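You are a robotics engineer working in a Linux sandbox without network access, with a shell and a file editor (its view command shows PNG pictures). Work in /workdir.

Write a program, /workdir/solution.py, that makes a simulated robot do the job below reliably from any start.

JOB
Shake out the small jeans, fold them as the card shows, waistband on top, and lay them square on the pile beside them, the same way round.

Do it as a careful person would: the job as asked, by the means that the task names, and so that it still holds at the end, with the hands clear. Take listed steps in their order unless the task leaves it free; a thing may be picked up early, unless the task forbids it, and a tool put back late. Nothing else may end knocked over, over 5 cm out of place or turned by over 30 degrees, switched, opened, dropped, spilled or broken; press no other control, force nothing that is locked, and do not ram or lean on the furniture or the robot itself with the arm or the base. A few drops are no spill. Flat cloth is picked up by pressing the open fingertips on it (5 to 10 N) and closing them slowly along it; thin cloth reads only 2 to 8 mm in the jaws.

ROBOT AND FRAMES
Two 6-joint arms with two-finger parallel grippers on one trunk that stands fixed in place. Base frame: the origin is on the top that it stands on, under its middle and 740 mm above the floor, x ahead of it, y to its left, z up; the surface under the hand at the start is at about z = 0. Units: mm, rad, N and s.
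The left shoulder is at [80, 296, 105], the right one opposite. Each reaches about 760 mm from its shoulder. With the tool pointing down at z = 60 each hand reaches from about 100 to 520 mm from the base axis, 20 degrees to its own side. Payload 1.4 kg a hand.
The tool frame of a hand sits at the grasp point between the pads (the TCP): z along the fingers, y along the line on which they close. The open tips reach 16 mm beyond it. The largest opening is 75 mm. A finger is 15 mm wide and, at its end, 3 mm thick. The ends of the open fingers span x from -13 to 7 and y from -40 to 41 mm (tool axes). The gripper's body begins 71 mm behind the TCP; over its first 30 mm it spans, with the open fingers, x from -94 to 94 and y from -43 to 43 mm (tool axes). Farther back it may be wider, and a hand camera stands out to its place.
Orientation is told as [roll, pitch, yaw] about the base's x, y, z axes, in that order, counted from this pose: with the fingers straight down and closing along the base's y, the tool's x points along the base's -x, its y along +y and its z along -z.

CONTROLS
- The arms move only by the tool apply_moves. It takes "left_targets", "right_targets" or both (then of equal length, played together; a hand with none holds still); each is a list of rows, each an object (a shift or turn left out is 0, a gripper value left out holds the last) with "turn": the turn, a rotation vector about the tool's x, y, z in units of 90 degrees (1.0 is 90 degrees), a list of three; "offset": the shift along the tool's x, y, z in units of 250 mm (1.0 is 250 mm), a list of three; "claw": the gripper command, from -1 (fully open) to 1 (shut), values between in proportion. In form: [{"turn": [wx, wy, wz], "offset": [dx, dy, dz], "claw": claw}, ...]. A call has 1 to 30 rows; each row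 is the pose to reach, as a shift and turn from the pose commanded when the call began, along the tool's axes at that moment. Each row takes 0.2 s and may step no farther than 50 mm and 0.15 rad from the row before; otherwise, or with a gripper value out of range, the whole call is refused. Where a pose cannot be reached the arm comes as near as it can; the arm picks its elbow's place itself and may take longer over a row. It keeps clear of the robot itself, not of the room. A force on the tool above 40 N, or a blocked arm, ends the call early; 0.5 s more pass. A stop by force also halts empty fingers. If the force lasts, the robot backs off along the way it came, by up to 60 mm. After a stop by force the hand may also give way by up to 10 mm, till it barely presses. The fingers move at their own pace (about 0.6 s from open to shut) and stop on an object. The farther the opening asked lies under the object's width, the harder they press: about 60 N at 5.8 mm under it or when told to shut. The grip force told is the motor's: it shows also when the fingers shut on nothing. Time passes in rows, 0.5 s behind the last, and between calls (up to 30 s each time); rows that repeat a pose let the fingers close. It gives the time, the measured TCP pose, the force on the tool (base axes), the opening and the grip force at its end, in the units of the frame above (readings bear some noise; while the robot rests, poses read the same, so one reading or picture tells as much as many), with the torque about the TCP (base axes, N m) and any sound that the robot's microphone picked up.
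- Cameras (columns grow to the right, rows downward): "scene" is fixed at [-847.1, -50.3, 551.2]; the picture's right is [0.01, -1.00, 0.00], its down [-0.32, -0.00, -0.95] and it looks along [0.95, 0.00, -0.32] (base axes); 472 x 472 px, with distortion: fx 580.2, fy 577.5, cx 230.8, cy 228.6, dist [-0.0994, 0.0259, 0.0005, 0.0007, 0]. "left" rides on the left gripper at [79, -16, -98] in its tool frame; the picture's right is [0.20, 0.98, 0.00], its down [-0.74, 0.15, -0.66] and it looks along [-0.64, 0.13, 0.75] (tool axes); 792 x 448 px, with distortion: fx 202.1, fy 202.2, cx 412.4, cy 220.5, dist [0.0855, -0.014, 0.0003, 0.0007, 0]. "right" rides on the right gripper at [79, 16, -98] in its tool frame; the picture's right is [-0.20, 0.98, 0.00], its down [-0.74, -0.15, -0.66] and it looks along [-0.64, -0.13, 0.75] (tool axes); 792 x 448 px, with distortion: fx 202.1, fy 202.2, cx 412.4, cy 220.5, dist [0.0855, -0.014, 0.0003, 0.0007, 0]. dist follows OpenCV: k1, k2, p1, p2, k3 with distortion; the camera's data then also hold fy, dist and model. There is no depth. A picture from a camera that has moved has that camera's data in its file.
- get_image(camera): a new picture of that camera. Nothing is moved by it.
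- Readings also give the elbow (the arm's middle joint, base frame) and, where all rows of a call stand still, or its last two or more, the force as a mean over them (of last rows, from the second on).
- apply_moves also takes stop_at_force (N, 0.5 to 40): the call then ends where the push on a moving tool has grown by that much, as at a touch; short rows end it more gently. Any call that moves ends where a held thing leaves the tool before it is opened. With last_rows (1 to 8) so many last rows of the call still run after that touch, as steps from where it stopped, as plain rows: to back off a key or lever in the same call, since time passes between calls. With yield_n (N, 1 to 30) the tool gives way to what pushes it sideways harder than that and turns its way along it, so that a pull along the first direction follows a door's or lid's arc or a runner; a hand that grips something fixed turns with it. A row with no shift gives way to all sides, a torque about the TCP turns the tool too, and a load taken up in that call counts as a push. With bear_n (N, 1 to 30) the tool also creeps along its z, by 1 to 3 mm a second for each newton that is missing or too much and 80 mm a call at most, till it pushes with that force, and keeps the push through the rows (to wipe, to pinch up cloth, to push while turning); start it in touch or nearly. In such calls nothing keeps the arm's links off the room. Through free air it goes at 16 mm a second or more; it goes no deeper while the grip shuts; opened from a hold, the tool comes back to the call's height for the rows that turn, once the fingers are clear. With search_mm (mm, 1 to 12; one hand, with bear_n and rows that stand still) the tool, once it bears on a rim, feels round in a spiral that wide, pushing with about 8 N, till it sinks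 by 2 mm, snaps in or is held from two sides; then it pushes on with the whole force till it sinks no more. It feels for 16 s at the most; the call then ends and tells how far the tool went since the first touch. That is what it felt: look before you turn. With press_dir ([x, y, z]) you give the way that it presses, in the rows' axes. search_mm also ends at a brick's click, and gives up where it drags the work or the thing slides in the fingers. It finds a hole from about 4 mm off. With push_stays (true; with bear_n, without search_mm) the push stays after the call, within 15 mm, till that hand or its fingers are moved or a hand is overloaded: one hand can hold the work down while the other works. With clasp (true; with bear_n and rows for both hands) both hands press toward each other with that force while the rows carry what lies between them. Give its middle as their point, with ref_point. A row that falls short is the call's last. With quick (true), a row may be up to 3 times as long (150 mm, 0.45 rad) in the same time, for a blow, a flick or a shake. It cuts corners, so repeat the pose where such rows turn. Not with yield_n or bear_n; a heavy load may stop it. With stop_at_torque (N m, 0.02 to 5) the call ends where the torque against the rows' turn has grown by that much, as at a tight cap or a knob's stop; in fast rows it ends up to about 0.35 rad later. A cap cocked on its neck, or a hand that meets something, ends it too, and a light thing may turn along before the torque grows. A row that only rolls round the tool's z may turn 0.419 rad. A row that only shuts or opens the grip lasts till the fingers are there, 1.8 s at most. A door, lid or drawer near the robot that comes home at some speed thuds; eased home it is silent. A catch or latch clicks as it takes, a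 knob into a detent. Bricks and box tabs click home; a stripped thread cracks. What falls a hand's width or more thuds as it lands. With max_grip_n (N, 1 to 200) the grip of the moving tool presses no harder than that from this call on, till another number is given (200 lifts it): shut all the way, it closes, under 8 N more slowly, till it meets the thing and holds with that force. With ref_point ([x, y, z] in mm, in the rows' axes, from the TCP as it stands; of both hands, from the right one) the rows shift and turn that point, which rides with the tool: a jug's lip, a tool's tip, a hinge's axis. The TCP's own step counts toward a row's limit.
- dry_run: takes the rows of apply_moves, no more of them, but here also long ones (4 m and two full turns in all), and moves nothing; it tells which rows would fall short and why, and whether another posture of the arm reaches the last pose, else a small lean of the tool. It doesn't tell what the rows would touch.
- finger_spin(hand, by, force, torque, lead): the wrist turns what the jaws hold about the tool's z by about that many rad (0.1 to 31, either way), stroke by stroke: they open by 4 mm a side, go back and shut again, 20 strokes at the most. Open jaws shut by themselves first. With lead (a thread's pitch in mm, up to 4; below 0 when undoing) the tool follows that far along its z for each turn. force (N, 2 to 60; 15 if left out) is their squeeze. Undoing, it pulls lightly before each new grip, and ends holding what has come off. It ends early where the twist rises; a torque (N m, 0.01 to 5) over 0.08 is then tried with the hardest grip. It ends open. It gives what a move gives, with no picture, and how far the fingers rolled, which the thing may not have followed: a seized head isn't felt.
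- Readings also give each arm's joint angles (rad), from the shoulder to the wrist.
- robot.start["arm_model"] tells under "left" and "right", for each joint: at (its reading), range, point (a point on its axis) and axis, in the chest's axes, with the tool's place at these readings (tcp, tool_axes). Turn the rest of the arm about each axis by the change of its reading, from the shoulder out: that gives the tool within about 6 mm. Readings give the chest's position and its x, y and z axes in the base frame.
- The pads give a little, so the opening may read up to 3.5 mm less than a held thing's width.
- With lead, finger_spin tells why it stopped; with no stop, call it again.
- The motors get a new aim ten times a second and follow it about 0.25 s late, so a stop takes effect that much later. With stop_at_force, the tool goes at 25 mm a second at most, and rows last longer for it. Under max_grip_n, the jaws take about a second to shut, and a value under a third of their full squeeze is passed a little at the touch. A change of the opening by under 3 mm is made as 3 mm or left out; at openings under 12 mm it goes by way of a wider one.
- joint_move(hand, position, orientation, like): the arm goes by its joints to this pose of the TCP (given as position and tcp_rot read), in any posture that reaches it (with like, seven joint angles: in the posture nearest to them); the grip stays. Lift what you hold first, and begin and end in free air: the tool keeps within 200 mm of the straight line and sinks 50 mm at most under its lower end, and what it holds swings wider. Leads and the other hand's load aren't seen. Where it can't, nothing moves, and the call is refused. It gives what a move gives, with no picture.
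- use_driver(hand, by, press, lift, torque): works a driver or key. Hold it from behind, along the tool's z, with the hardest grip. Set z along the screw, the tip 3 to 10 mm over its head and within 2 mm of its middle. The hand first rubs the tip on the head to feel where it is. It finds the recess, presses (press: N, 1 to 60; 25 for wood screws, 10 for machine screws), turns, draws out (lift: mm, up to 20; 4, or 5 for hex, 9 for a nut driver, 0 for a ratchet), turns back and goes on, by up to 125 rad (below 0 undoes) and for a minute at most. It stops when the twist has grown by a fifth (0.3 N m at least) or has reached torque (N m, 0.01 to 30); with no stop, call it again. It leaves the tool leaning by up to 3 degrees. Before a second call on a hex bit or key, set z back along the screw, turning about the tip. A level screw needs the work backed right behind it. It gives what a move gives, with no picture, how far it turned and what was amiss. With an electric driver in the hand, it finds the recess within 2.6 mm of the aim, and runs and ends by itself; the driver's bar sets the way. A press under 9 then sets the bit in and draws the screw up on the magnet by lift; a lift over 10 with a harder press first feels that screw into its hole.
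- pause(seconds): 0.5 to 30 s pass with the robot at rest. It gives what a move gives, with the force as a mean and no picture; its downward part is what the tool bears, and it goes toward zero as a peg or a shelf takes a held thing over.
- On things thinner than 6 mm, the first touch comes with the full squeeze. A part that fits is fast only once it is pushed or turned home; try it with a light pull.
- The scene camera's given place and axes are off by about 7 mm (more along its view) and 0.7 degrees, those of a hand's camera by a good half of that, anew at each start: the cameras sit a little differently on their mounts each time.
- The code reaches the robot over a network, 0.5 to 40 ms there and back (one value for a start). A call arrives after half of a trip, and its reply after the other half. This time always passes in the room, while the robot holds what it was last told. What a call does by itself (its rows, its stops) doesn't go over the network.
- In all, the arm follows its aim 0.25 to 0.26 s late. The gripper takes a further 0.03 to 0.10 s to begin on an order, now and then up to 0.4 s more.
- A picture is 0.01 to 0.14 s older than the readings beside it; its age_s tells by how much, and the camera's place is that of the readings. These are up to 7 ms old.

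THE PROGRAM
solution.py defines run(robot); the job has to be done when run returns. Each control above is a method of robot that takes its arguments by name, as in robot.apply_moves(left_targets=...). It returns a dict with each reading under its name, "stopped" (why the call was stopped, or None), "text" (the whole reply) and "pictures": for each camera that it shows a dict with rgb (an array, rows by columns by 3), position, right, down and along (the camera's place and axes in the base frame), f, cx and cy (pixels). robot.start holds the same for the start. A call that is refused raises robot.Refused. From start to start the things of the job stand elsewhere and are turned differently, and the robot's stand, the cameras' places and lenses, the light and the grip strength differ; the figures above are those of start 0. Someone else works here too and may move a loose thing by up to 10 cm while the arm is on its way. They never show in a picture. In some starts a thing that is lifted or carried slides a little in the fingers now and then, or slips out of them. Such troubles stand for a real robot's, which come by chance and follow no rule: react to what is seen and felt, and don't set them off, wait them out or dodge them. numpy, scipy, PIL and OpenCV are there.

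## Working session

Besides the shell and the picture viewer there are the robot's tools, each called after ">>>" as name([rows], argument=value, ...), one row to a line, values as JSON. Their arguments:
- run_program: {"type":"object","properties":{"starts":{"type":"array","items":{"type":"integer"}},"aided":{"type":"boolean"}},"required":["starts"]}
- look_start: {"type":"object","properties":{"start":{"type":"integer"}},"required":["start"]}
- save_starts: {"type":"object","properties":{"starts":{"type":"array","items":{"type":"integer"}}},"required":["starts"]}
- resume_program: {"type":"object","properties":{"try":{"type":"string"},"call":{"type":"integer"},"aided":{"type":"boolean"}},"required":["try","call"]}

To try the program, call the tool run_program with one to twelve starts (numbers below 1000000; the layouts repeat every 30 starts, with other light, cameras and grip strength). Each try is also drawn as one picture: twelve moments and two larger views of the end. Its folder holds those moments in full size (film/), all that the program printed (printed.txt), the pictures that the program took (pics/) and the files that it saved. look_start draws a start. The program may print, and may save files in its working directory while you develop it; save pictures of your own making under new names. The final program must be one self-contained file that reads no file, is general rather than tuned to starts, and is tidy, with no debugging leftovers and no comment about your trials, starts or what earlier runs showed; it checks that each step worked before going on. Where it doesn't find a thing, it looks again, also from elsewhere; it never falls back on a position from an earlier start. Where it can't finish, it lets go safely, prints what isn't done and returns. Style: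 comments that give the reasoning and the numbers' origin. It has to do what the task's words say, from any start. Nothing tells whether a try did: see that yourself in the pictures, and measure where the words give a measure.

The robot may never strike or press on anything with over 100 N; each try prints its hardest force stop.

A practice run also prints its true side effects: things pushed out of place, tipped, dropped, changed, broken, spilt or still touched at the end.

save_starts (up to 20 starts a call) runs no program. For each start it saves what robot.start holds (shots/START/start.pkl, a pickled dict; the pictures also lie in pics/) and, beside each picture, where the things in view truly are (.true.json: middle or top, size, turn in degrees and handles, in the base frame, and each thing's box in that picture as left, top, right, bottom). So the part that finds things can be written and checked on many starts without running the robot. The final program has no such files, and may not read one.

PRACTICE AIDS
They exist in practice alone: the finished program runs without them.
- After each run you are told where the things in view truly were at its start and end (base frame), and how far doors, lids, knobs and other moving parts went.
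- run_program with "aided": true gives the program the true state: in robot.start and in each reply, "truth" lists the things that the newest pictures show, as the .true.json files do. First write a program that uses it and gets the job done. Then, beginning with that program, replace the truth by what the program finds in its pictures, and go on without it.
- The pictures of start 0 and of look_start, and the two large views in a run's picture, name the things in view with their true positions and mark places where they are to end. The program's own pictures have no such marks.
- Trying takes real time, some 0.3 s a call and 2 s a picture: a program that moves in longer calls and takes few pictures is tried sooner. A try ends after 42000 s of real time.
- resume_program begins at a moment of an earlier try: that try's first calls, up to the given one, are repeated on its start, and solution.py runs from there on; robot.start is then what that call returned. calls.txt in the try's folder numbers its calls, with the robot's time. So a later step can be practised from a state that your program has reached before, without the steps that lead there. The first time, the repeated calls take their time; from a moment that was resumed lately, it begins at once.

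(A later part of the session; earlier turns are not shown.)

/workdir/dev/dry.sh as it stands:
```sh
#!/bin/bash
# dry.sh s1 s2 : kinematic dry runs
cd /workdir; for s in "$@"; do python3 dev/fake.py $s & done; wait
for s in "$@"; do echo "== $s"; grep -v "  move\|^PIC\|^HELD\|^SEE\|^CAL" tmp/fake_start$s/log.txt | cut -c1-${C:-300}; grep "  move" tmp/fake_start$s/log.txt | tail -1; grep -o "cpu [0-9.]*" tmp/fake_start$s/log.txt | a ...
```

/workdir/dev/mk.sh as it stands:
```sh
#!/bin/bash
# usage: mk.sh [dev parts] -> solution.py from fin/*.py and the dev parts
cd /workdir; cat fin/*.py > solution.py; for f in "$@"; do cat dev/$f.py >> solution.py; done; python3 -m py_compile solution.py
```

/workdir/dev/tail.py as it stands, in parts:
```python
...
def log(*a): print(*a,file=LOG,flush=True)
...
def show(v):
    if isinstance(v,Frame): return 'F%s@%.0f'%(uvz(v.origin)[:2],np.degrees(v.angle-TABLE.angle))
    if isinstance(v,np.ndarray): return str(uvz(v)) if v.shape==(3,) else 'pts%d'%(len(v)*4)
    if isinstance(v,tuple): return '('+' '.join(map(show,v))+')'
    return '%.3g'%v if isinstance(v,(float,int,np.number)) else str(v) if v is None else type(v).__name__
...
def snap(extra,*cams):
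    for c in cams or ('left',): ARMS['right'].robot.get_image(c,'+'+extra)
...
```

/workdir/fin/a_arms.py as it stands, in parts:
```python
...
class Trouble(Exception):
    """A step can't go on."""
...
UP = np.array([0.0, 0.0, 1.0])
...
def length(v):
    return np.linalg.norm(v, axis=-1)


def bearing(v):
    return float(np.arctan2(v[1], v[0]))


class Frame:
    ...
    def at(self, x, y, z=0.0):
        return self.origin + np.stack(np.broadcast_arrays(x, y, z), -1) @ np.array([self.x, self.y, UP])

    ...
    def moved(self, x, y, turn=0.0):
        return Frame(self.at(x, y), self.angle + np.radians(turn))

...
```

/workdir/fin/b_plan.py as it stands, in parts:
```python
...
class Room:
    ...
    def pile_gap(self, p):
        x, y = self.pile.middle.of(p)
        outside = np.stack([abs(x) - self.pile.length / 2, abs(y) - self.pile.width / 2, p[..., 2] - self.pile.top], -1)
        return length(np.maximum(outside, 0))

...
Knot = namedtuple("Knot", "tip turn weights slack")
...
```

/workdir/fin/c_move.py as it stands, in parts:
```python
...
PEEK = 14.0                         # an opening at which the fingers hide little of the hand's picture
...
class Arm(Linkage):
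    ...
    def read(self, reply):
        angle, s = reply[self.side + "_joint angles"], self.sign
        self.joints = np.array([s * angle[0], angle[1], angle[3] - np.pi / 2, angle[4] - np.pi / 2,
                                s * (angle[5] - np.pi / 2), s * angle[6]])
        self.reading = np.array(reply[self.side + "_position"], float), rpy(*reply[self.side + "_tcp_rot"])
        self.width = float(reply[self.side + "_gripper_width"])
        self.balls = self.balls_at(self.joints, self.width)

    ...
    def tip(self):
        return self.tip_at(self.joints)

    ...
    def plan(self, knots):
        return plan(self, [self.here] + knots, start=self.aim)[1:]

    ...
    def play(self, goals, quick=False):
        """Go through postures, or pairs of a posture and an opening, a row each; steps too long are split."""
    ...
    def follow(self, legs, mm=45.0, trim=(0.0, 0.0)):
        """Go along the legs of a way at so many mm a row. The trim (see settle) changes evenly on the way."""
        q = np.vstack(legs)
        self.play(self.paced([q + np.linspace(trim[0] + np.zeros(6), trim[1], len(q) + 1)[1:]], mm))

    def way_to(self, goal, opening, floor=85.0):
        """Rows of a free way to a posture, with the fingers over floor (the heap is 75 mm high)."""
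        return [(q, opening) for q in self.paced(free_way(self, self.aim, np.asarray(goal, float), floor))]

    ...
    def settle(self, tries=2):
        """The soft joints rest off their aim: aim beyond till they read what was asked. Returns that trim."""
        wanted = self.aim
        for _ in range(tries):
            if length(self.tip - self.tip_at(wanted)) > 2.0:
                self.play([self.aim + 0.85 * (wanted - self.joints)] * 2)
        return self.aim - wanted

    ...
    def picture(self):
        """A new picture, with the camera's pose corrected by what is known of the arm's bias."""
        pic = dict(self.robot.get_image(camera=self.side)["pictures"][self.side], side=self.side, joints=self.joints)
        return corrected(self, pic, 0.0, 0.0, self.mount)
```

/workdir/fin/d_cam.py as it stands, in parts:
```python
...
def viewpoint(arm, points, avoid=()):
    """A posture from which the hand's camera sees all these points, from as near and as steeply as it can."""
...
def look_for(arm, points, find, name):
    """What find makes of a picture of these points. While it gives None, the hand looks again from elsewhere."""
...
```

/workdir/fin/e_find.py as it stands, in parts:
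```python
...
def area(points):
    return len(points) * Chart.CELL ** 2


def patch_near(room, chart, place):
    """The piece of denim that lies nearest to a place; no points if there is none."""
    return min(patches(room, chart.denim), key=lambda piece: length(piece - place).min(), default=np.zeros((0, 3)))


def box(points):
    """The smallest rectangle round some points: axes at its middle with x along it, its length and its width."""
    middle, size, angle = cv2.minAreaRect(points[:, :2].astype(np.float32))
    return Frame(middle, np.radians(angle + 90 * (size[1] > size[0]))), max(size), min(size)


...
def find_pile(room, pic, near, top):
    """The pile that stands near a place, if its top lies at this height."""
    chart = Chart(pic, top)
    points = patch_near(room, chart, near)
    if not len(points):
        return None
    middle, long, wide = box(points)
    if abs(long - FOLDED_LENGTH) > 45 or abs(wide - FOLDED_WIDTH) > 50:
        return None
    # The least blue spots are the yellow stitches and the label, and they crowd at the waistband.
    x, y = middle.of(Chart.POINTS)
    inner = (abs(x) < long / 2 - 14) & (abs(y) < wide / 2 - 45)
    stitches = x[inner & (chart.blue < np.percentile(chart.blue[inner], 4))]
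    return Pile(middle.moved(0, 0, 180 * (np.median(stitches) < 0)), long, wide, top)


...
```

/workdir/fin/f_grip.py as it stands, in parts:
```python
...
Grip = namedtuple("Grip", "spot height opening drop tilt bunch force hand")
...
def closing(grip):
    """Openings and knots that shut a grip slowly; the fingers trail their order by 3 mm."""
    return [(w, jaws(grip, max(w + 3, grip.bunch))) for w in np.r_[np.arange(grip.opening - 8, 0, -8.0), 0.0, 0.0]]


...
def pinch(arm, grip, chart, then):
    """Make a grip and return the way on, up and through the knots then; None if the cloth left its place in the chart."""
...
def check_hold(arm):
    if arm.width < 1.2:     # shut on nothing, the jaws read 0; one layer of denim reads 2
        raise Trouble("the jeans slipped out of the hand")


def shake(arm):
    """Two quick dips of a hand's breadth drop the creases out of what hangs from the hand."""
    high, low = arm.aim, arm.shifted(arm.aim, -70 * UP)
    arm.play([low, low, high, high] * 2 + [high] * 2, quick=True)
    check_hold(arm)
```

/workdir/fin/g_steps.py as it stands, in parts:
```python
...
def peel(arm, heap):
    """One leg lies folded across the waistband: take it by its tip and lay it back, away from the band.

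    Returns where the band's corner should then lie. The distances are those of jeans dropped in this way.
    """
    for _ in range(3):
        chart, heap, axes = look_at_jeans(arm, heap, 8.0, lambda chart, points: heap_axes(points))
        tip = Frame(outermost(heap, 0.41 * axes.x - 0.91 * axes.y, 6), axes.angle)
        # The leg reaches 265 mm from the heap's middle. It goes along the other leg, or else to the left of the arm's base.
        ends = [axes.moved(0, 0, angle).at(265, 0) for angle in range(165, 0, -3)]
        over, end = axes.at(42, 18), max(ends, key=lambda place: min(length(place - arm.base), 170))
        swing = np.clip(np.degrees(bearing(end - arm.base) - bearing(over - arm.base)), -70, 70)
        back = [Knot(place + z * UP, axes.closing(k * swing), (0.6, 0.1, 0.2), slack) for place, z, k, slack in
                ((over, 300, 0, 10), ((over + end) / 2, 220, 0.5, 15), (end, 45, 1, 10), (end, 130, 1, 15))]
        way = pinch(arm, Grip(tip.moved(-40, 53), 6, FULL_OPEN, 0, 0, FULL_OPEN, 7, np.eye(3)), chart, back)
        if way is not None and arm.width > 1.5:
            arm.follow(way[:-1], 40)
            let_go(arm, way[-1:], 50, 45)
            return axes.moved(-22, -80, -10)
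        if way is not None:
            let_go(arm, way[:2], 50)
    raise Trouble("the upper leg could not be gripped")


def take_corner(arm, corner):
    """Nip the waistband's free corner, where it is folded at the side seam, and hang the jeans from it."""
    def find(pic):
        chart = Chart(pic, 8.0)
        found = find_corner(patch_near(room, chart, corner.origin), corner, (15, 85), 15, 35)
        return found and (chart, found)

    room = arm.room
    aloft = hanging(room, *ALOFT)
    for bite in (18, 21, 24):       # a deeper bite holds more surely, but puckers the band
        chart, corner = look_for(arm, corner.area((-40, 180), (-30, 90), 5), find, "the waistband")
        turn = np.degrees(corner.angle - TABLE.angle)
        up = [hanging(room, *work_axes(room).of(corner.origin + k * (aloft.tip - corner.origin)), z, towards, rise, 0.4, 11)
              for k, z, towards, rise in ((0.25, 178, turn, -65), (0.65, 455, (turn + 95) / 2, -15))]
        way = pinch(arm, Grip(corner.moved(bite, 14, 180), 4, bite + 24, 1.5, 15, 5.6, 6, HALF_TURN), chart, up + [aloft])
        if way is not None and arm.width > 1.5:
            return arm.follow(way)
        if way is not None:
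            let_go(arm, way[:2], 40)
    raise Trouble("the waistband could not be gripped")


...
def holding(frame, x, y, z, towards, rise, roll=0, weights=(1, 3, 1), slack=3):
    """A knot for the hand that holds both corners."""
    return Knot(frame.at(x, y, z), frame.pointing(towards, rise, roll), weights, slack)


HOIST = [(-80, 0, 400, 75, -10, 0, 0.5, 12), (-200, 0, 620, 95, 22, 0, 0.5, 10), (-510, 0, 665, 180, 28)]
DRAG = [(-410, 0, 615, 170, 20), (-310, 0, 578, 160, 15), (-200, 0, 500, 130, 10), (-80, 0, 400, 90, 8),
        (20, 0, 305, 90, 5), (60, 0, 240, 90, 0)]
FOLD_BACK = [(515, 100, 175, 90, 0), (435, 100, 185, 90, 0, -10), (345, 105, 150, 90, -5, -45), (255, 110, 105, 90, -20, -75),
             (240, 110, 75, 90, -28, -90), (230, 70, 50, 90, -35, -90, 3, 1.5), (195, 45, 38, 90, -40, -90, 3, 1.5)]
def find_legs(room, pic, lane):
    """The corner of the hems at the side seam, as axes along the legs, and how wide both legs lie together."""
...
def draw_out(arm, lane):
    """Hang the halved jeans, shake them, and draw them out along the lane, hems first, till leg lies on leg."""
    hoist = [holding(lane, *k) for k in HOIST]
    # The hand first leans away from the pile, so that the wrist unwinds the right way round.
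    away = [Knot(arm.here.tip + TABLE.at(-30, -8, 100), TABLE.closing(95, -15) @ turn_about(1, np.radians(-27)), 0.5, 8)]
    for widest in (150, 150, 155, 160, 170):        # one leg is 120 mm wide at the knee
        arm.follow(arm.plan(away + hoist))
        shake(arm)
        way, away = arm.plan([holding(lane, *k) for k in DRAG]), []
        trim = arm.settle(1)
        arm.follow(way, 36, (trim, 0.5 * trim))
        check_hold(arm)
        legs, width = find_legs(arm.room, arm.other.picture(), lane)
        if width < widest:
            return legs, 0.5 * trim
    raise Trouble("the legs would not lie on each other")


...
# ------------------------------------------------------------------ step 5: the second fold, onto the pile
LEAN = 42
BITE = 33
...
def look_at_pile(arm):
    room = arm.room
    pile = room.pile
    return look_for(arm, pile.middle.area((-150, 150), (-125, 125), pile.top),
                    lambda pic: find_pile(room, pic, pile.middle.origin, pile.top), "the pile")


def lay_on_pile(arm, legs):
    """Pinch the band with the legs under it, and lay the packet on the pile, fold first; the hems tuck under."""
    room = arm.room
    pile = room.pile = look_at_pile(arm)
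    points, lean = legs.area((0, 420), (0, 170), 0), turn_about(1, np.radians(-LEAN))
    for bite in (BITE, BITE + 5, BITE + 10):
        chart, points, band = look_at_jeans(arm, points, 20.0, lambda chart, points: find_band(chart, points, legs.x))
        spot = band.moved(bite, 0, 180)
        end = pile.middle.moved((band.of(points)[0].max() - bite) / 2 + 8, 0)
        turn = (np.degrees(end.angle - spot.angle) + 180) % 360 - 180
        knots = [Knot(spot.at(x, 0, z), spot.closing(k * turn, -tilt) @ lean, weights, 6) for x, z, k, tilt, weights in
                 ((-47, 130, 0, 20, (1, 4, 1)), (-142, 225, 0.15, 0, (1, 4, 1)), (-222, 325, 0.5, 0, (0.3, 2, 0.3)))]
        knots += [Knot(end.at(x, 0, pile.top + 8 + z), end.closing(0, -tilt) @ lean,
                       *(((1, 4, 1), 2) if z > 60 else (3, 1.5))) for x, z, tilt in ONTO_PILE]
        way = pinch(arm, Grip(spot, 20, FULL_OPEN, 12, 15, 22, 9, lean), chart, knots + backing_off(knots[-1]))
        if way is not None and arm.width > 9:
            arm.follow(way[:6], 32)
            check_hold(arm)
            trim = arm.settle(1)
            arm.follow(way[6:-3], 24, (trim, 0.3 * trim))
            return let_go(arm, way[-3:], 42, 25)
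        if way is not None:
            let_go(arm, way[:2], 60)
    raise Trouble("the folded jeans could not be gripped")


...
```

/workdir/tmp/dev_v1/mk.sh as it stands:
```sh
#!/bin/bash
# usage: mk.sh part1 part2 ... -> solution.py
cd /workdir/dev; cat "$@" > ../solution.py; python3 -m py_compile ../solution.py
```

View /workdir/tmp/a.png

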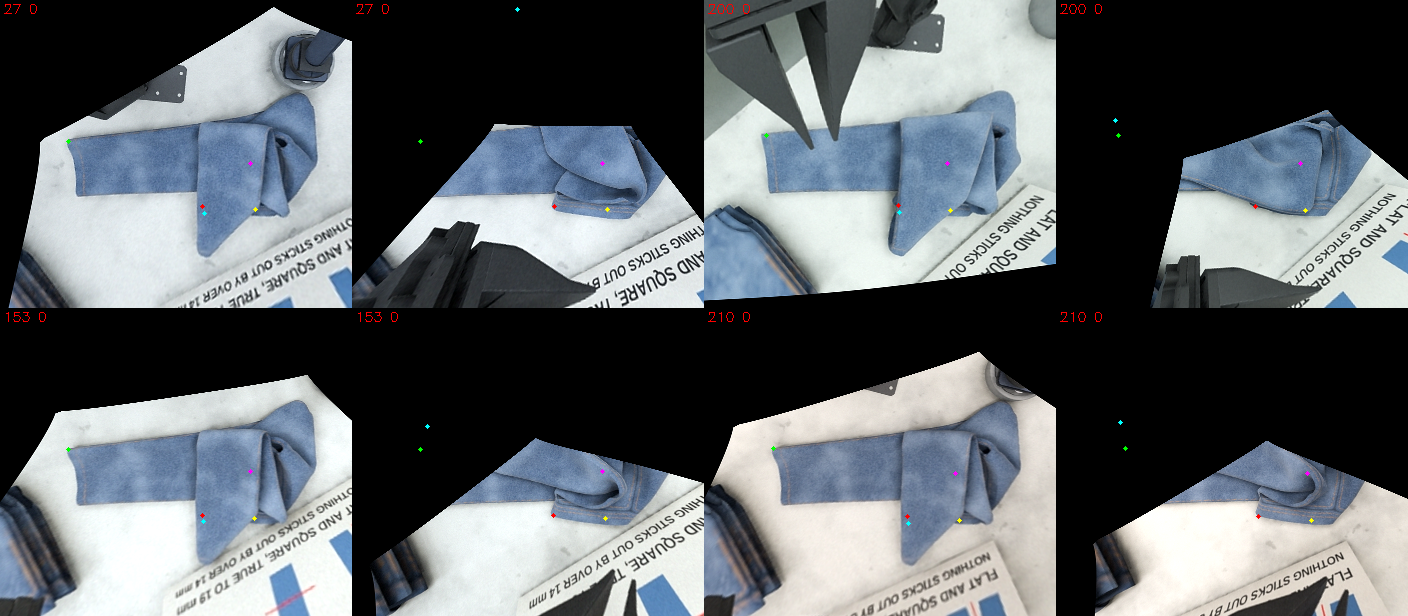

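```bash
cd /workdir; python3 - <<'E'
p='fin/g_steps.py'; s=open(p).read()
a=s.index("        # The leg reaches 265 mm"); b=s.index("        way = pinch(arm, Grip(tip.moved(-40, 53)")
s=s[:a]+'''        # The leg unfolds at 110 degrees, but the arm's base may stand there. 255 mm out it is still slack.
        ends = [axes.moved(25, 10, 110 + off).at(255, 0) for off in sorted(range(-60, 61, 3), key=abs)]
        over, end = axes.at(42, 18), max(ends, key=lambda place: min(length(place - arm.base), 178))
        swing = np.clip(np.degrees(bearing(end - arm.base) - bearing(over - arm.base)), -70, 70)
        back = [Knot(place + z * UP, axes.closing(k * swing), (0.6, 0.1, 0.2), slack) for place, z, k, slack in
                ((over, 300, 0, 10), ((over + end) / 2, 220, 0.5, 15), (end, 85, 1, 10), (end, 150, 1, 15))]
'''+s[b:]
a=s.index("HOIST = ["); b=s.index("FOLD_BACK = [")
s=s[:a]+'''HOIST = [(-40, -40, 200, 90, -55, 80, 0.5, 12), (-80, 0, 400, 90, -15, 80, 0.5, 12), (-200, 0, 620, 95, 20, 80, 0.5, 10),
         (-510, 0, 665, 120, 20, 80)]
DRAG = [(-410, 0, 615, 115, 15, 80), (-310, 0, 578, 110, 12, 80), (-200, 0, 500, 100, 8, 75), (-80, 0, 400, 90, 5, 60),
        (20, 0, 305, 90, 3, 40), (60, 0, 240, 90, 0, 25)]
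'''+s[b:]
a=s.index("    hoist = [holding(lane, *k) for k in HOIST]"); b=s.index("        trim = arm.settle(1)\n        arm.follow(way, 36")
s=s[:a]+'''    for widest in (150, 150, 155, 160, 170):        # one leg is 120 mm wide at the knee
        arm.follow(arm.plan([holding(lane, *k) for k in HOIST]))
        shake(arm)
        way = arm.plan([holding(lane, *k) for k in DRAG])
'''+s[b:]
s=s.replace('''    return look_for(arm, pile.middle.area((-150, 150), (-125, 125), pile.top),
                    lambda pic: find_pile(room, pic, pile.middle.origin, pile.top), "the pile")''','''    return look_for(arm, pile.middle.area((-150, 150), (-125, 125), pile.top),
                    lambda pic: find_pile(room, pic, pile.middle.origin, pile.top), "the pile")''')
s=s.replace("LEAN = 42","LEAN = 40").replace("/ 2 + 8, 0)","/ 2 + 16, 0)")
open(p,'w').write(s)
p='fin/e_find.py'; s=open(p).read()
s=s.replace('''    points = patch_near(room, chart, near)
    if not len(points):
        return None
    middle, long, wide = box(points)''','''    points = patch_near(room, chart, near)
    if room.pile and area(points) > 1.2 * room.pile.length * room.pile.width:       # the jeans lie close behind its edge
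        points = points[room.pile_gap(points) < 5]
    if not len(points):
        return None
    middle, long, wide = box(points)''')
open(p,'w').write(s)
E
sed -i 's/for bite in (18, 21, 24):/for bite in (NIP, NIP + 3, NIP + 6):/; s/^ALOFT = /NIP = 18\nALOFT = /' fin/g_steps.py
cat > dev/x4.py <<'E'
NIP=(18,21)[N%2]; log('PAR nip',NIP); STATE['drags']=0
VAR=[(90,110),(60,140),(90,140),(60,110)]
def set_az():
    roll,az=VAR[(N//2+STATE['drags'])%4]; STATE['az']='%d/%d'%(roll,az); d=az-90
    HOIST[:]=[(-40,-40,200,90,-55,roll,0.5,12),(-80,0,400,90,-15,roll,0.5,12),(-200,0,620,95,20,roll,0.5,10),(-510,0,665,az,20,roll)]
    DRAG[:]=[(-410,0,615,90+.9*d,15,roll),(-310,0,578,90+.7*d,12,roll),(-200,0,500,90+.35*d,8,.9*roll),(-80,0,400,90,5,.7*roll),(20,0,305,90,3,.5*roll),(60,0,240,90,0,25)]
def draw_out(arm, lane):
    for widest in (0, 0, 150, 155, 170):
        set_az(); STATE['drags']+=1
        arm.follow(arm.plan([holding(lane, *k) for k in HOIST[STATE['drags']>1:]]))
        shake(arm)
        way = arm.plan([holding(lane, *k) for k in DRAG])
        trim = arm.settle(1)
        arm.follow(way, 36, (trim, 0.5 * trim))
        check_hold(arm)
        legs, width = find_legs(arm.room, arm.other.picture(), lane); log('DRAG',STATE['az'],show(legs),width)
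        if width < widest:
            return legs, 0.5 * trim
    raise Trouble("the legs would not lie on each other")
def after_run():
    a=ARMS['right']; p=a.room.pile; v=viewpoint(a,p.middle.area((-150,150),(-125,125),100)); a.play(a.way_to(v,PEEK,150.)); a.picture(); snap('side'); log('END',REC[-1]['truth'])
E
dev/mk.sh tail x4; dev/dry.sh 105 200; dev/dry.sh 153 27 | grep "peel\|==\|Trouble"
```

```text
== 105
PAR nip 21
  plan peel.pinch gap [10] tip [0, 0, 0, 0, 0, 0, 0, 1, 1] turn ['3/3/4', '0/0/0', '0/0/1', '1/0/1', '1/0/1', '18/30/35', '11/19/22', '8/11/13', '1/17/17']
  plan take_corner.pinch gap [22] tip [0, 0, 0, 0, 0, 0, 0, 0] turn ['2/3/4', '0/0/0', '0/0/0', '1/1/1', '0/1/1', '6/4/5', '8/7/9', '11/6/13']
  plan spread gap [27] tip [0, 0, 0, 0, 0, 0, 0] turn ['2/1/2', '3/7/7', '8/5/9', '16/12/20', '6/3/7', '0/0/1', '0/5/5']
  plan join_corners gap [44] tip [0, 0, 0] turn ['2/4/4', '0/4/4', '2/31/31']
  plan join_corners gap [51] tip [0, 0, 0] turn ['1/6/6', '0/17/17', '1/10/10']
  plan draw_out gap [52] tip [0, 0, 0, 0, 0] turn ['2/5/5', '6/12/10', '2/6/7', '4/8/7', '1/4/4']
  plan draw_out gap [78] tip [0, 0, 0, 0, 0, 0, 0] turn ['1/2/2', '0/1/1', '3/2/3', '1/1/1', '3/1/3', '1/1/2', '2/3/2']
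DRAG 60/140 F[103, 51]@-11 140.0
  plan draw_out gap [73] tip [0, 0, 0, 0] turn ['4/4/2', '5/11/10', '3/4/4', '2/3/3']
  plan draw_out gap [69] tip [0, 0, 0, 0, 0, 0, 0] turn ['2/1/2', '1/1/1', '3/1/3', '1/1/1', '3/0/3', '1/2/2', '4/4/1']
DRAG 90/140 F[103, 51]@-11 140.0
  plan draw_out gap [48] tip [0, 0, 0, 0] turn ['2/3/2', '6/10/11', '7/7/8', '6/7/9']
  plan draw_out gap [51] tip [0, 0, 0, 0, 0, 0, 0] turn ['2/2/3', '4/4/6', '2/1/1', '2/2/2', '2/1/2', '2/2/2', '2/3/2']
DRAG 60/110 F[103, 51]@-11 140.0
  plan fold_waist_back gap [20] tip [0, 0, 0, 0, 0, 0, 0, 0] turn ['4/4/1', '8/9/10', '9/4/8', '6/3/6', '6/3/6', '7/6/6', '3/4/4', '9/4/10']
  plan fold_waist_back gap [18] tip [0, 0, 0, 0] turn ['0/3/3', '2/6/6', '4/12/12', '6/13/12']
  plan lay_on_pile.pinch gap [15] tip [0, 0, 0, 0, 0, 0, 0, 0, 0, 0, 0, 0, 0, 0, 0, 0, 0] turn ['4/0/4', '0/0/0', '0/0/0', '1/0/1', '1/2/2', '3/3/3', '1/6/6', '10/1/10', '10/3/10', '1/1/1', '2/1/2', '5/1/5', '10/5/11', '11/6/13', '13/10/16', '15/19/24', '21/19/25']
END {'name': 'small jeans', 'centre': [214.0, -73.0, 19.0], 'corners': [[74.0, 43.0, 20.0], [195.0, -364.0, 10.0], [296.0, -338.0, 9.0], [281.0, 35.0, 30.0]], 'top_z': 74.0, 'own_corners': [[195.0, -364.0, 10.0], [306.0, -107.0, 5.0], [295.0, -111.0, 8.0], [208.0, -31.0, 2.0]], 'lies_open': 0.39, 'n
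  move after_run r 16 t 139.8 cpu 0.2 wall 31 tip [671, 26, 419] err [0, 0, 0] F [0, 0, 0] w 14.0 
cpu 29.5
== 200
PAR nip 18
  plan peel.pinch gap [52] tip [0, 0, 0, 0, 0, 0, 1, 0, 1] turn ['4/1/4', '0/0/0', '0/0/0', '0/0/0', '1/0/1', '32/20/37', '23/10/25', '3/8/8', '8/5/9']
  plan take_corner.pinch gap [21] tip [0, 0, 0, 0, 0, 0, 0, 0] turn ['3/1/4', '0/0/0', '0/0/0', '0/1/1', '1/0/1', '5/3/5', '9/7/12', '16/5/17']
  plan spread gap [33] tip [0, 0, 0, 0, 0, 0, 0] turn ['2/1/2', '2/7/7', '7/5/9', '16/12/20', '6/3/7', '0/0/1', '0/5/5']
  plan join_corners gap [44] tip [0, 0, 0] turn ['2/4/4', '0/4/4', '2/31/31']
  plan join_corners gap [86] tip [0, 0, 0] turn ['1/6/6', '0/13/13', '1/9/9']
  plan draw_out gap [52] tip [0, 0, 0, 0, 0] turn ['2/5/5', '7/12/10', '1/6/6', '6/11/10', '6/7/8']
  plan draw_out gap [77] tip [0, 0, 0, 0, 0, 0, 0] turn ['2/2/3', '4/3/5', '2/1/2', '1/2/1', '2/1/2', '2/2/3', '2/3/2']
DRAG 60/110 F[110, 59]@-5 140.0
  plan draw_out gap [78] tip [0, 0, 0, 0] turn ['4/4/2', '6/10/9', '8/5/7', '9/4/10']
  plan draw_out gap [83] tip [0, 0, 0, 0, 0, 0, 0] turn ['2/1/2', '5/1/5', '2/1/1', '2/1/1', '1/1/2', '1/2/2', '4/4/1']
DRAG 90/110 F[110, 59]@-5 140.0
  plan draw_out gap [86] tip [0, 0, 0, 0] turn ['2/3/2', '5/11/12', '3/4/3', '1/3/4']
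  plan draw_out gap [75] tip [0, 0, 0, 0, 0, 0, 0] turn ['1/2/2', '0/0/1', '3/2/3', '1/1/1', '3/1/3', '2/1/2', '2/2/2']
DRAG 60/140 F[110, 59]@-5 140.0
  plan fold_waist_back gap [35] tip [0, 0, 0, 0, 0, 0, 0, 0] turn ['4/4/0', '5/5/6', '7/4/6', '5/3/6', '5/3/5', '6/6/4', '2/2/2', '6/1/6']
  plan fold_waist_back gap [19] tip [0, 0, 0, 0] turn ['0/2/2', '1/4/4', '3/8/8', '5/8/7']
  plan lay_on_pile.pinch gap [21] tip [0, 0, 0, 0, 0, 0, 0, 0, 0, 0, 0, 0, 0, 0, 0, 0, 0] turn ['4/1/4', '0/0/0', '0/0/0', '1/0/1', '1/1/1', '3/3/3', '2/5/6', '12/3/12', '14/3/14', '6/1/6', '4/1/4', '9/1/9', '13/5/14', '15/7/16', '16/7/18', '19/9/21', '24/11/24']
END {'name': 'small jeans', 'centre': [297.0, -219.0, 19.0], 'corners': [[161.0, -99.0, 20.0], [271.0, -509.0, 10.0], [373.0, -486.0, 9.0], [368.0, -113.0, 30.0]], 'top_z': 74.0, 'own_corners': [[271.0, -509.0, 10.0], [389.0, -256.0, 5.0], [377.0, -259.0, 8.0], [292.0, -177.0, 2.0]], 'lies_open': 0.
  move after_run r 18 t 144.8 cpu 0.2 wall 32 tip [687, 26, 454] err [0, 0, 0] F [0, 0, 0] w 14.0 
cpu 30.4
== 153
  plan peel.pinch gap [8] tip [0, 0, 0, 0, 0, 0, 1, 1, 1] turn ['4/1/4', '0/0/0', '1/0/1', '1/1/1', '1/0/1', '32/19/37', '20/14/25', '5/14/14', '6/17/18']
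== 27
  plan peel.pinch gap [24] tip [0, 0, 0, 0, 0, 0, 1, 1, 1] turn ['3/3/4', '0/0/0', '0/0/0', '0/0/0', '1/0/1', '21/30/37', '14/21/25', '6/16/16', '4/21/22']
```

>>> run_program(starts=[27,32,83,105,134,153,200,210,261,282,305,352], aided=true)

```text
start 27: the program ran to its end; ended at 191 s after 127 calls; force stops 0; side effects: none; picture: runs/031_start27/film.png
truly, at the start (base frame, mm): small jeans middle [196.0, -109.0, 19.0], its own corners (two of the hem, then the upper outer ends) [[179.0, -400.0, 10.0], [289.0, -143.0, 5.0], [277.0, -147.0, 8.0], [190.0, -67.0, 2.0]], the middle of its top edge [274.0, -51.0, 3.0], 39% lying open; folded small jeans middle [494.0, -481.0, 64.0], turned -45.0 degrees; folded small jeans middle [484.0, -484.0, 39.0], turned -44.0 degrees; folded small jeans middle [495.0, -481.0, 13.0], turned -46.0 degrees; jeans folding card middle [436.0, 13.0, 133.0], turned -57.0 degrees
truly, at the end (base frame, mm): small jeans middle [494.0, -477.0, 95.0], its own corners (two of the hem, then the upper outer ends) [[431.0, -476.0, 79.0], [434.0, -524.0, 79.0], [549.0, -387.0, 116.0], [543.0, -374.0, 112.0]], the middle of its top edge [596.0, -477.0, 111.0], 20% lying open; folded small jeans middle [494.0, -481.0, 64.0], turned -45.0 degrees; folded small jeans middle [484.0, -484.0, 39.0], turned -44.0 degrees; folded small jeans middle [495.0, -481.0, 13.0], turned -46.0 degrees; jeans folding card middle [436.0, 13.0, 133.0], turned -57.0 degrees

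start 32: the program ran to its end; ended at 197 s after 132 calls; force stops 0; side effects: none; picture: runs/031_start32/film.png
truly, at the start (base frame, mm): small jeans middle [198.0, -84.0, 19.0], its own corners (two of the hem, then the upper outer ends) [[123.0, -365.0, 10.0], [282.0, -135.0, 5.0], [270.0, -137.0, 8.0], [200.0, -41.0, 2.0]], the middle of its top edge [286.0, -42.0, 3.0], 39% lying open; folded small jeans middle [494.0, -481.0, 64.0], turned -45.0 degrees; folded small jeans middle [484.0, -484.0, 39.0], turned -44.0 degrees; folded small jeans middle [495.0, -481.0, 13.0], turned -46.0 degrees; jeans folding card middle [465.0, 30.0, 133.0], turned -46.0 degrees
truly, at the end (base frame, mm): small jeans middle [500.0, -476.0, 97.0], its own corners (two of the hem, then the upper outer ends) [[442.0, -445.0, 79.0], [422.0, -515.0, 79.0], [546.0, -378.0, 134.0], [560.0, -385.0, 115.0]], the middle of its top edge [611.0, -459.0, 112.0], 19% lying open; folded small jeans middle [494.0, -481.0, 64.0], turned -45.0 degrees; folded small jeans middle [484.0, -484.0, 39.0], turned -44.0 degrees; folded small jeans middle [495.0, -481.0, 13.0], turned -46.0 degrees; jeans folding card middle [465.0, 30.0, 133.0], turned -46.0 degrees

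start 83: the program ran to its end; ended at 172 s after 111 calls; force stops 0; side effects: kid jeans is still touched; picture: runs/031_start83/film.png
truly, at the start (base frame, mm): small jeans middle [217.0, -116.0, 19.0], its own corners (two of the hem, then the upper outer ends) [[184.0, -405.0, 10.0], [308.0, -154.0, 5.0], [296.0, -157.0, 8.0], [213.0, -73.0, 2.0]], the middle of its top edge [298.0, -62.0, 3.0], 39% lying open; folded small jeans middle [494.0, -481.0, 64.0], turned -45.0 degrees; folded small jeans middle [484.0, -484.0, 39.0], turned -44.0 degrees; jeans folding card middle [556.0, -111.0, 133.0], turned -32.0 degrees; folded small jeans middle [495.0, -481.0, 13.0], turned -46.0 degrees
truly, at the end (base frame, mm): small jeans middle [372.0, -206.0, 58.0], its own corners (two of the hem, then the upper outer ends) [[303.0, 67.0, 13.0], [121.0, -26.0, 15.0], [500.0, -331.0, 248.0], [498.0, -342.0, 261.0]], the middle of its top edge [524.0, -385.0, 171.0], 47% lying open; folded small jeans middle [494.0, -481.0, 64.0], turned -45.0 degrees; folded small jeans middle [484.0, -484.0, 39.0], turned -44.0 degrees; folded small jeans middle [495.0, -481.0, 13.0], turned -46.0 degrees; jeans folding card middle [557.0, -110.0, 133.0], turned -33.0 degrees
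crash <run_path>.Trouble: the legs would not lie on each other

start 105: the program ran to its end; ended at 55 s after 29 calls; force stops 0; side effects: kid jeans is still touched; picture: runs/031_start105/film.png
truly, at the start (base frame, mm): small jeans middle [214.0, -73.0, 19.0], its own corners (two of the hem, then the upper outer ends) [[195.0, -364.0, 10.0], [306.0, -107.0, 5.0], [295.0, -111.0, 8.0], [208.0, -31.0, 2.0]], the middle of its top edge [292.0, -16.0, 3.0], 39% lying open; folded small jeans middle [494.0, -481.0, 64.0], turned -45.0 degrees; folded small jeans middle [484.0, -484.0, 39.0], turned -44.0 degrees; folded small jeans middle [495.0, -481.0, 13.0], turned -46.0 degrees; jeans folding card middle [425.0, 17.0, 133.0], turned -55.0 degrees
truly, at the end (base frame, mm): small jeans middle [156.0, -91.0, 24.0], its own corners (two of the hem, then the upper outer ends) [[195.0, -364.0, 9.0], [-3.0, -146.0, 102.0], [294.0, -112.0, 12.0], [208.0, -31.0, 2.0]], the middle of its top edge [292.0, -16.0, 4.0], 48% lying open; jeans folding card middle [434.0, 25.0, 133.0], turned -54.0 degrees
crash <run_path>.Trouble: the right arm was stopped (a pose was out of reach)

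start 134: the program ran to its end; ended at 201 s after 133 calls; force stops 0; side effects: none; picture: runs/031_start134/film.png
truly, at the start (base frame, mm): small jeans middle [220.0, -109.0, 19.0], its own corners (two of the hem, then the upper outer ends) [[117.0, -382.0, 10.0], [299.0, -169.0, 5.0], [286.0, -169.0, 8.0], [226.0, -67.0, 2.0]], the middle of its top edge [311.0, -77.0, 3.0], 39% lying open; folded small jeans middle [494.0, -481.0, 64.0], turned -45.0 degrees; folded small jeans middle [484.0, -484.0, 39.0], turned -44.0 degrees; folded small jeans middle [495.0, -481.0, 13.0], turned -46.0 degrees; jeans folding card middle [475.0, -13.0, 133.0], turned -44.0 degrees
truly, at the end (base frame, mm): small jeans middle [497.0, -476.0, 95.0], its own corners (two of the hem, then the upper outer ends) [[439.0, -448.0, 79.0], [437.0, -498.0, 79.0], [530.0, -376.0, 130.0], [526.0, -385.0, 114.0]], the middle of its top edge [604.0, -443.0, 113.0], 22% lying open; folded small jeans middle [494.0, -481.0, 64.0], turned -45.0 degrees; jeans folding card middle [475.0, -13.0, 133.0], turned -44.0 degrees; folded small jeans middle [484.0, -483.0, 39.0], turned -44.0 degrees; folded small jeans middle [495.0, -481.0, 13.0], turned -46.0 degrees

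start 153: the program ran to its end; ended at 166 s after 112 calls; force stops 0; side effects: kid jeans is still touched; picture: runs/031_start153/film.png
truly, at the start (base frame, mm): small jeans middle [235.0, -140.0, 19.0], its own corners (two of the hem, then the upper outer ends) [[274.0, -428.0, 10.0], [332.0, -155.0, 5.0], [322.0, -161.0, 8.0], [221.0, -99.0, 2.0]], the middle of its top edge [300.0, -68.0, 3.0], 39% lying open; folded small jeans middle [494.0, -481.0, 64.0], turned -45.0 degrees; folded small jeans middle [484.0, -484.0, 39.0], turned -44.0 degrees; folded small jeans middle [495.0, -481.0, 13.0], turned -46.0 degrees; jeans folding card middle [386.0, 21.0, 133.0], turned -43.0 degrees
truly, at the end (base frame, mm): small jeans middle [373.0, -219.0, 55.0], its own corners (two of the hem, then the upper outer ends) [[165.0, 22.0, 8.0], [157.0, -72.0, 6.0], [489.0, -344.0, 251.0], [488.0, -338.0, 247.0]], the middle of its top edge [550.0, -358.0, 170.0], 46% lying open; folded small jeans middle [494.0, -481.0, 64.0], turned -45.0 degrees; folded small jeans middle [484.0, -484.0, 39.0], turned -44.0 degrees; folded small jeans middle [495.0, -481.0, 13.0], turned -46.0 degrees; jeans folding card middle [391.0, 27.0, 133.0], turned -42.0 degrees
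crash <run_path>.Trouble: the legs would not lie on each other

start 200: the program ran to its end; ended at 183 s after 121 calls; force stops 0; side effects: none; picture: runs/031_start200/film.png
truly, at the start (base frame, mm): small jeans middle [297.0, -219.0, 19.0], its own corners (two of the hem, then the upper outer ends) [[271.0, -509.0, 10.0], [389.0, -256.0, 5.0], [377.0, -259.0, 8.0], [292.0, -177.0, 2.0]], the middle of its top edge [377.0, -164.0, 3.0], 39% lying open; jeans folding card middle [536.0, -94.0, 133.0], turned -43.0 degrees; folded small jeans middle [529.0, -516.0, 64.0], turned -45.0 degrees; folded small jeans middle [520.0, -519.0, 39.0], turned -44.0 degrees; folded small jeans middle [531.0, -516.0, 13.0], turned -46.0 degrees
truly, at the end (base frame, mm): small jeans middle [514.0, -505.0, 97.0], its own corners (two of the hem, then the upper outer ends) [[488.0, -480.0, 78.0], [447.0, -521.0, 79.0], [562.0, -420.0, 125.0], [577.0, -423.0, 117.0]], the middle of its top edge [595.0, -520.0, 128.0], 19% lying open; folded small jeans middle [529.0, -516.0, 64.0], turned -45.0 degrees; folded small jeans middle [520.0, -519.0, 39.0], turned -44.0 degrees

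start 210: the program ran to its end; ended at 167 s after 110 calls; force stops 0; side effects: kid jeans is still touched; picture: runs/031_start210/film.png
truly, at the start (base frame, mm): small jeans middle [211.0, -97.0, 19.0], its own corners (two of the hem, then the upper outer ends) [[241.0, -387.0, 9.0], [308.0, -116.0, 5.0], [297.0, -121.0, 8.0], [198.0, -57.0, 2.0]], the middle of its top edge [279.0, -27.0, 3.0], 39% lying open; folded small jeans middle [459.0, -445.0, 64.0], turned -45.0 degrees; folded small jeans middle [449.0, -448.0, 39.0], turned -44.0 degrees; folded small jeans middle [460.0, -445.0, 13.0], turned -46.0 degrees; jeans folding card middle [509.0, -61.0, 133.0], turned -51.0 degrees
truly, at the end (base frame, mm): small jeans middle [380.0, -160.0, 56.0], its own corners (two of the hem, then the upper outer ends) [[257.0, 94.0, 12.0], [153.0, 48.0, 18.0], [507.0, -286.0, 250.0], [517.0, -289.0, 256.0]], the middle of its top edge [564.0, -313.0, 165.0], 41% lying open; folded small jeans middle [459.0, -447.0, 64.0], turned -45.0 degrees; folded small jeans middle [449.0, -450.0, 39.0], turned -43.0 degrees; folded small jeans middle [460.0, -447.0, 13.0], turned -46.0 degrees; jeans folding card middle [509.0, -61.0, 133.0], turned -51.0 degrees
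crash <run_path>.Trouble: the legs would not lie on each other

start 261: the program ran to its end; ended at 111 s after 73 calls; force stops 0; side effects: kid jeans is still touched; picture: runs/031_start261/film.png
truly, at the start (base frame, mm): small jeans middle [201.0, -65.0, 19.0], its own corners (two of the hem, then the upper outer ends) [[181.0, -355.0, 9.0], [293.0, -100.0, 5.0], [282.0, -103.0, 8.0], [196.0, -22.0, 2.0]], the middle of its top edge [280.0, -8.0, 4.0], 39% lying open; folded small jeans middle [494.0, -481.0, 64.0], turned -45.0 degrees; jeans folding card middle [505.0, -97.0, 133.0], turned -45.0 degrees; folded small jeans middle [484.0, -484.0, 39.0], turned -44.0 degrees; folded small jeans middle [495.0, -481.0, 13.0], turned -46.0 degrees
truly, at the end (base frame, mm): small jeans middle [93.0, 59.0, 26.0], its own corners (two of the hem, then the upper outer ends) [[180.0, 102.0, 6.0], [41.0, 73.0, 1.0], [70.0, -107.0, 7.0], [166.0, -88.0, 3.0]], the middle of its top edge [105.0, 2.0, 1.0], 24% lying open
crash <run_path>.Trouble: the right arm was stopped (stopped in row 2 (right hand): the held thing left the tool; the commanded pose is now the measured one)

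start 282: the program ran to its end; ended at 167 s after 110 calls; force stops 0; side effects: kid jeans is still touched; picture: runs/031_start282/film.png
truly, at the start (base frame, mm): small jeans middle [217.0, -128.0, 19.0], its own corners (two of the hem, then the upper outer ends) [[225.0, -419.0, 10.0], [312.0, -153.0, 5.0], [301.0, -158.0, 8.0], [207.0, -86.0, 2.0]], the middle of its top edge [290.0, -63.0, 3.0], 39% lying open; folded small jeans middle [529.0, -516.0, 64.0], turned -45.0 degrees; folded small jeans middle [520.0, -519.0, 39.0], turned -44.0 degrees; folded small jeans middle [531.0, -516.0, 13.0], turned -46.0 degrees; jeans folding card middle [578.0, -46.0, 133.0], turned -45.0 degrees
truly, at the end (base frame, mm): small jeans middle [405.0, -178.0, 58.0], its own corners (two of the hem, then the upper outer ends) [[312.0, 59.0, 10.0], [162.0, 19.0, 20.0], [523.0, -306.0, 245.0], [531.0, -316.0, 263.0]], the middle of its top edge [573.0, -335.0, 164.0], 39% lying open; folded small jeans middle [529.0, -516.0, 64.0], turned -45.0 degrees; folded small jeans middle [520.0, -519.0, 39.0], turned -44.0 degrees; folded small jeans middle [531.0, -516.0, 13.0], turned -46.0 degrees; jeans folding card middle [578.0, -46.0, 133.0], turned -45.0 degrees
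crash <run_path>.Trouble: the legs would not lie on each other

start 305: the program ran to its end; ended at 170 s after 111 calls; force stops 0; side effects: kid jeans is still touched; picture: runs/031_start305/film.png
truly, at the start (base frame, mm): small jeans middle [214.0, -103.0, 19.0], its own corners (two of the hem, then the upper outer ends) [[251.0, -392.0, 10.0], [312.0, -119.0, 5.0], [301.0, -125.0, 8.0], [200.0, -63.0, 2.0]], the middle of its top edge [280.0, -31.0, 3.0], 39% lying open; folded small jeans middle [494.0, -481.0, 64.0], turned -45.0 degrees; folded small jeans middle [484.0, -484.0, 39.0], turned -44.0 degrees; folded small jeans middle [495.0, -481.0, 13.0], turned -46.0 degrees; jeans folding card middle [491.0, -3.0, 133.0], turned -49.0 degrees
truly, at the end (base frame, mm): small jeans middle [361.0, -158.0, 45.0], its own corners (two of the hem, then the upper outer ends) [[209.0, 71.0, 7.0], [109.0, -87.0, 13.0], [552.0, -354.0, 53.0], [515.0, -310.0, 252.0]], the middle of its top edge [558.0, -324.0, 160.0], 40% lying open; folded small jeans middle [494.0, -483.0, 64.0], turned -44.0 degrees; folded small jeans middle [484.0, -485.0, 39.0], turned -43.0 degrees; folded small jeans middle [495.0, -481.0, 13.0], turned -46.0 degrees; jeans folding card middle [491.0, -3.0, 133.0], turned -49.0 degrees
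crash <run_path>.Trouble: the legs would not lie on each other

start 352: the program ran to its end; ended at 191 s after 123 calls; force stops 0; side effects: none; picture: runs/031_start352/film.png
truly, at the start (base frame, mm): small jeans middle [228.0, -111.0, 19.0], its own corners (two of the hem, then the upper outer ends) [[234.0, -402.0, 10.0], [323.0, -138.0, 5.0], [312.0, -142.0, 8.0], [219.0, -70.0, 2.0]], the middle of its top edge [301.0, -47.0, 3.0], 39% lying open; folded small jeans middle [494.0, -481.0, 64.0], turned -45.0 degrees; folded small jeans middle [484.0, -484.0, 39.0], turned -44.0 degrees; jeans folding card middle [532.0, -91.0, 133.0], turned -49.0 degrees; folded small jeans middle [495.0, -481.0, 13.0], turned -46.0 degrees
truly, at the end (base frame, mm): small jeans middle [360.0, -180.0, 15.0], its own corners (two of the hem, then the upper outer ends) [[285.0, 57.0, 9.0], [168.0, -31.0, 16.0], [303.0, -156.0, 36.0], [306.0, -145.0, 21.0]], the middle of its top edge [406.0, -126.0, 32.0], 37% lying open; jeans folding card middle [532.0, -91.0, 133.0], turned -49.0 degrees; folded small jeans middle [495.0, -480.0, 64.0], turned -48.0 degrees; folded small jeans middle [488.0, -479.0, 39.0], turned -47.0 degrees; folded small jeans middle [499.0, -479.0, 13.0], turned -49.0 degrees
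crash <run_path>.Trouble: the folded jeans could not be gripped
```

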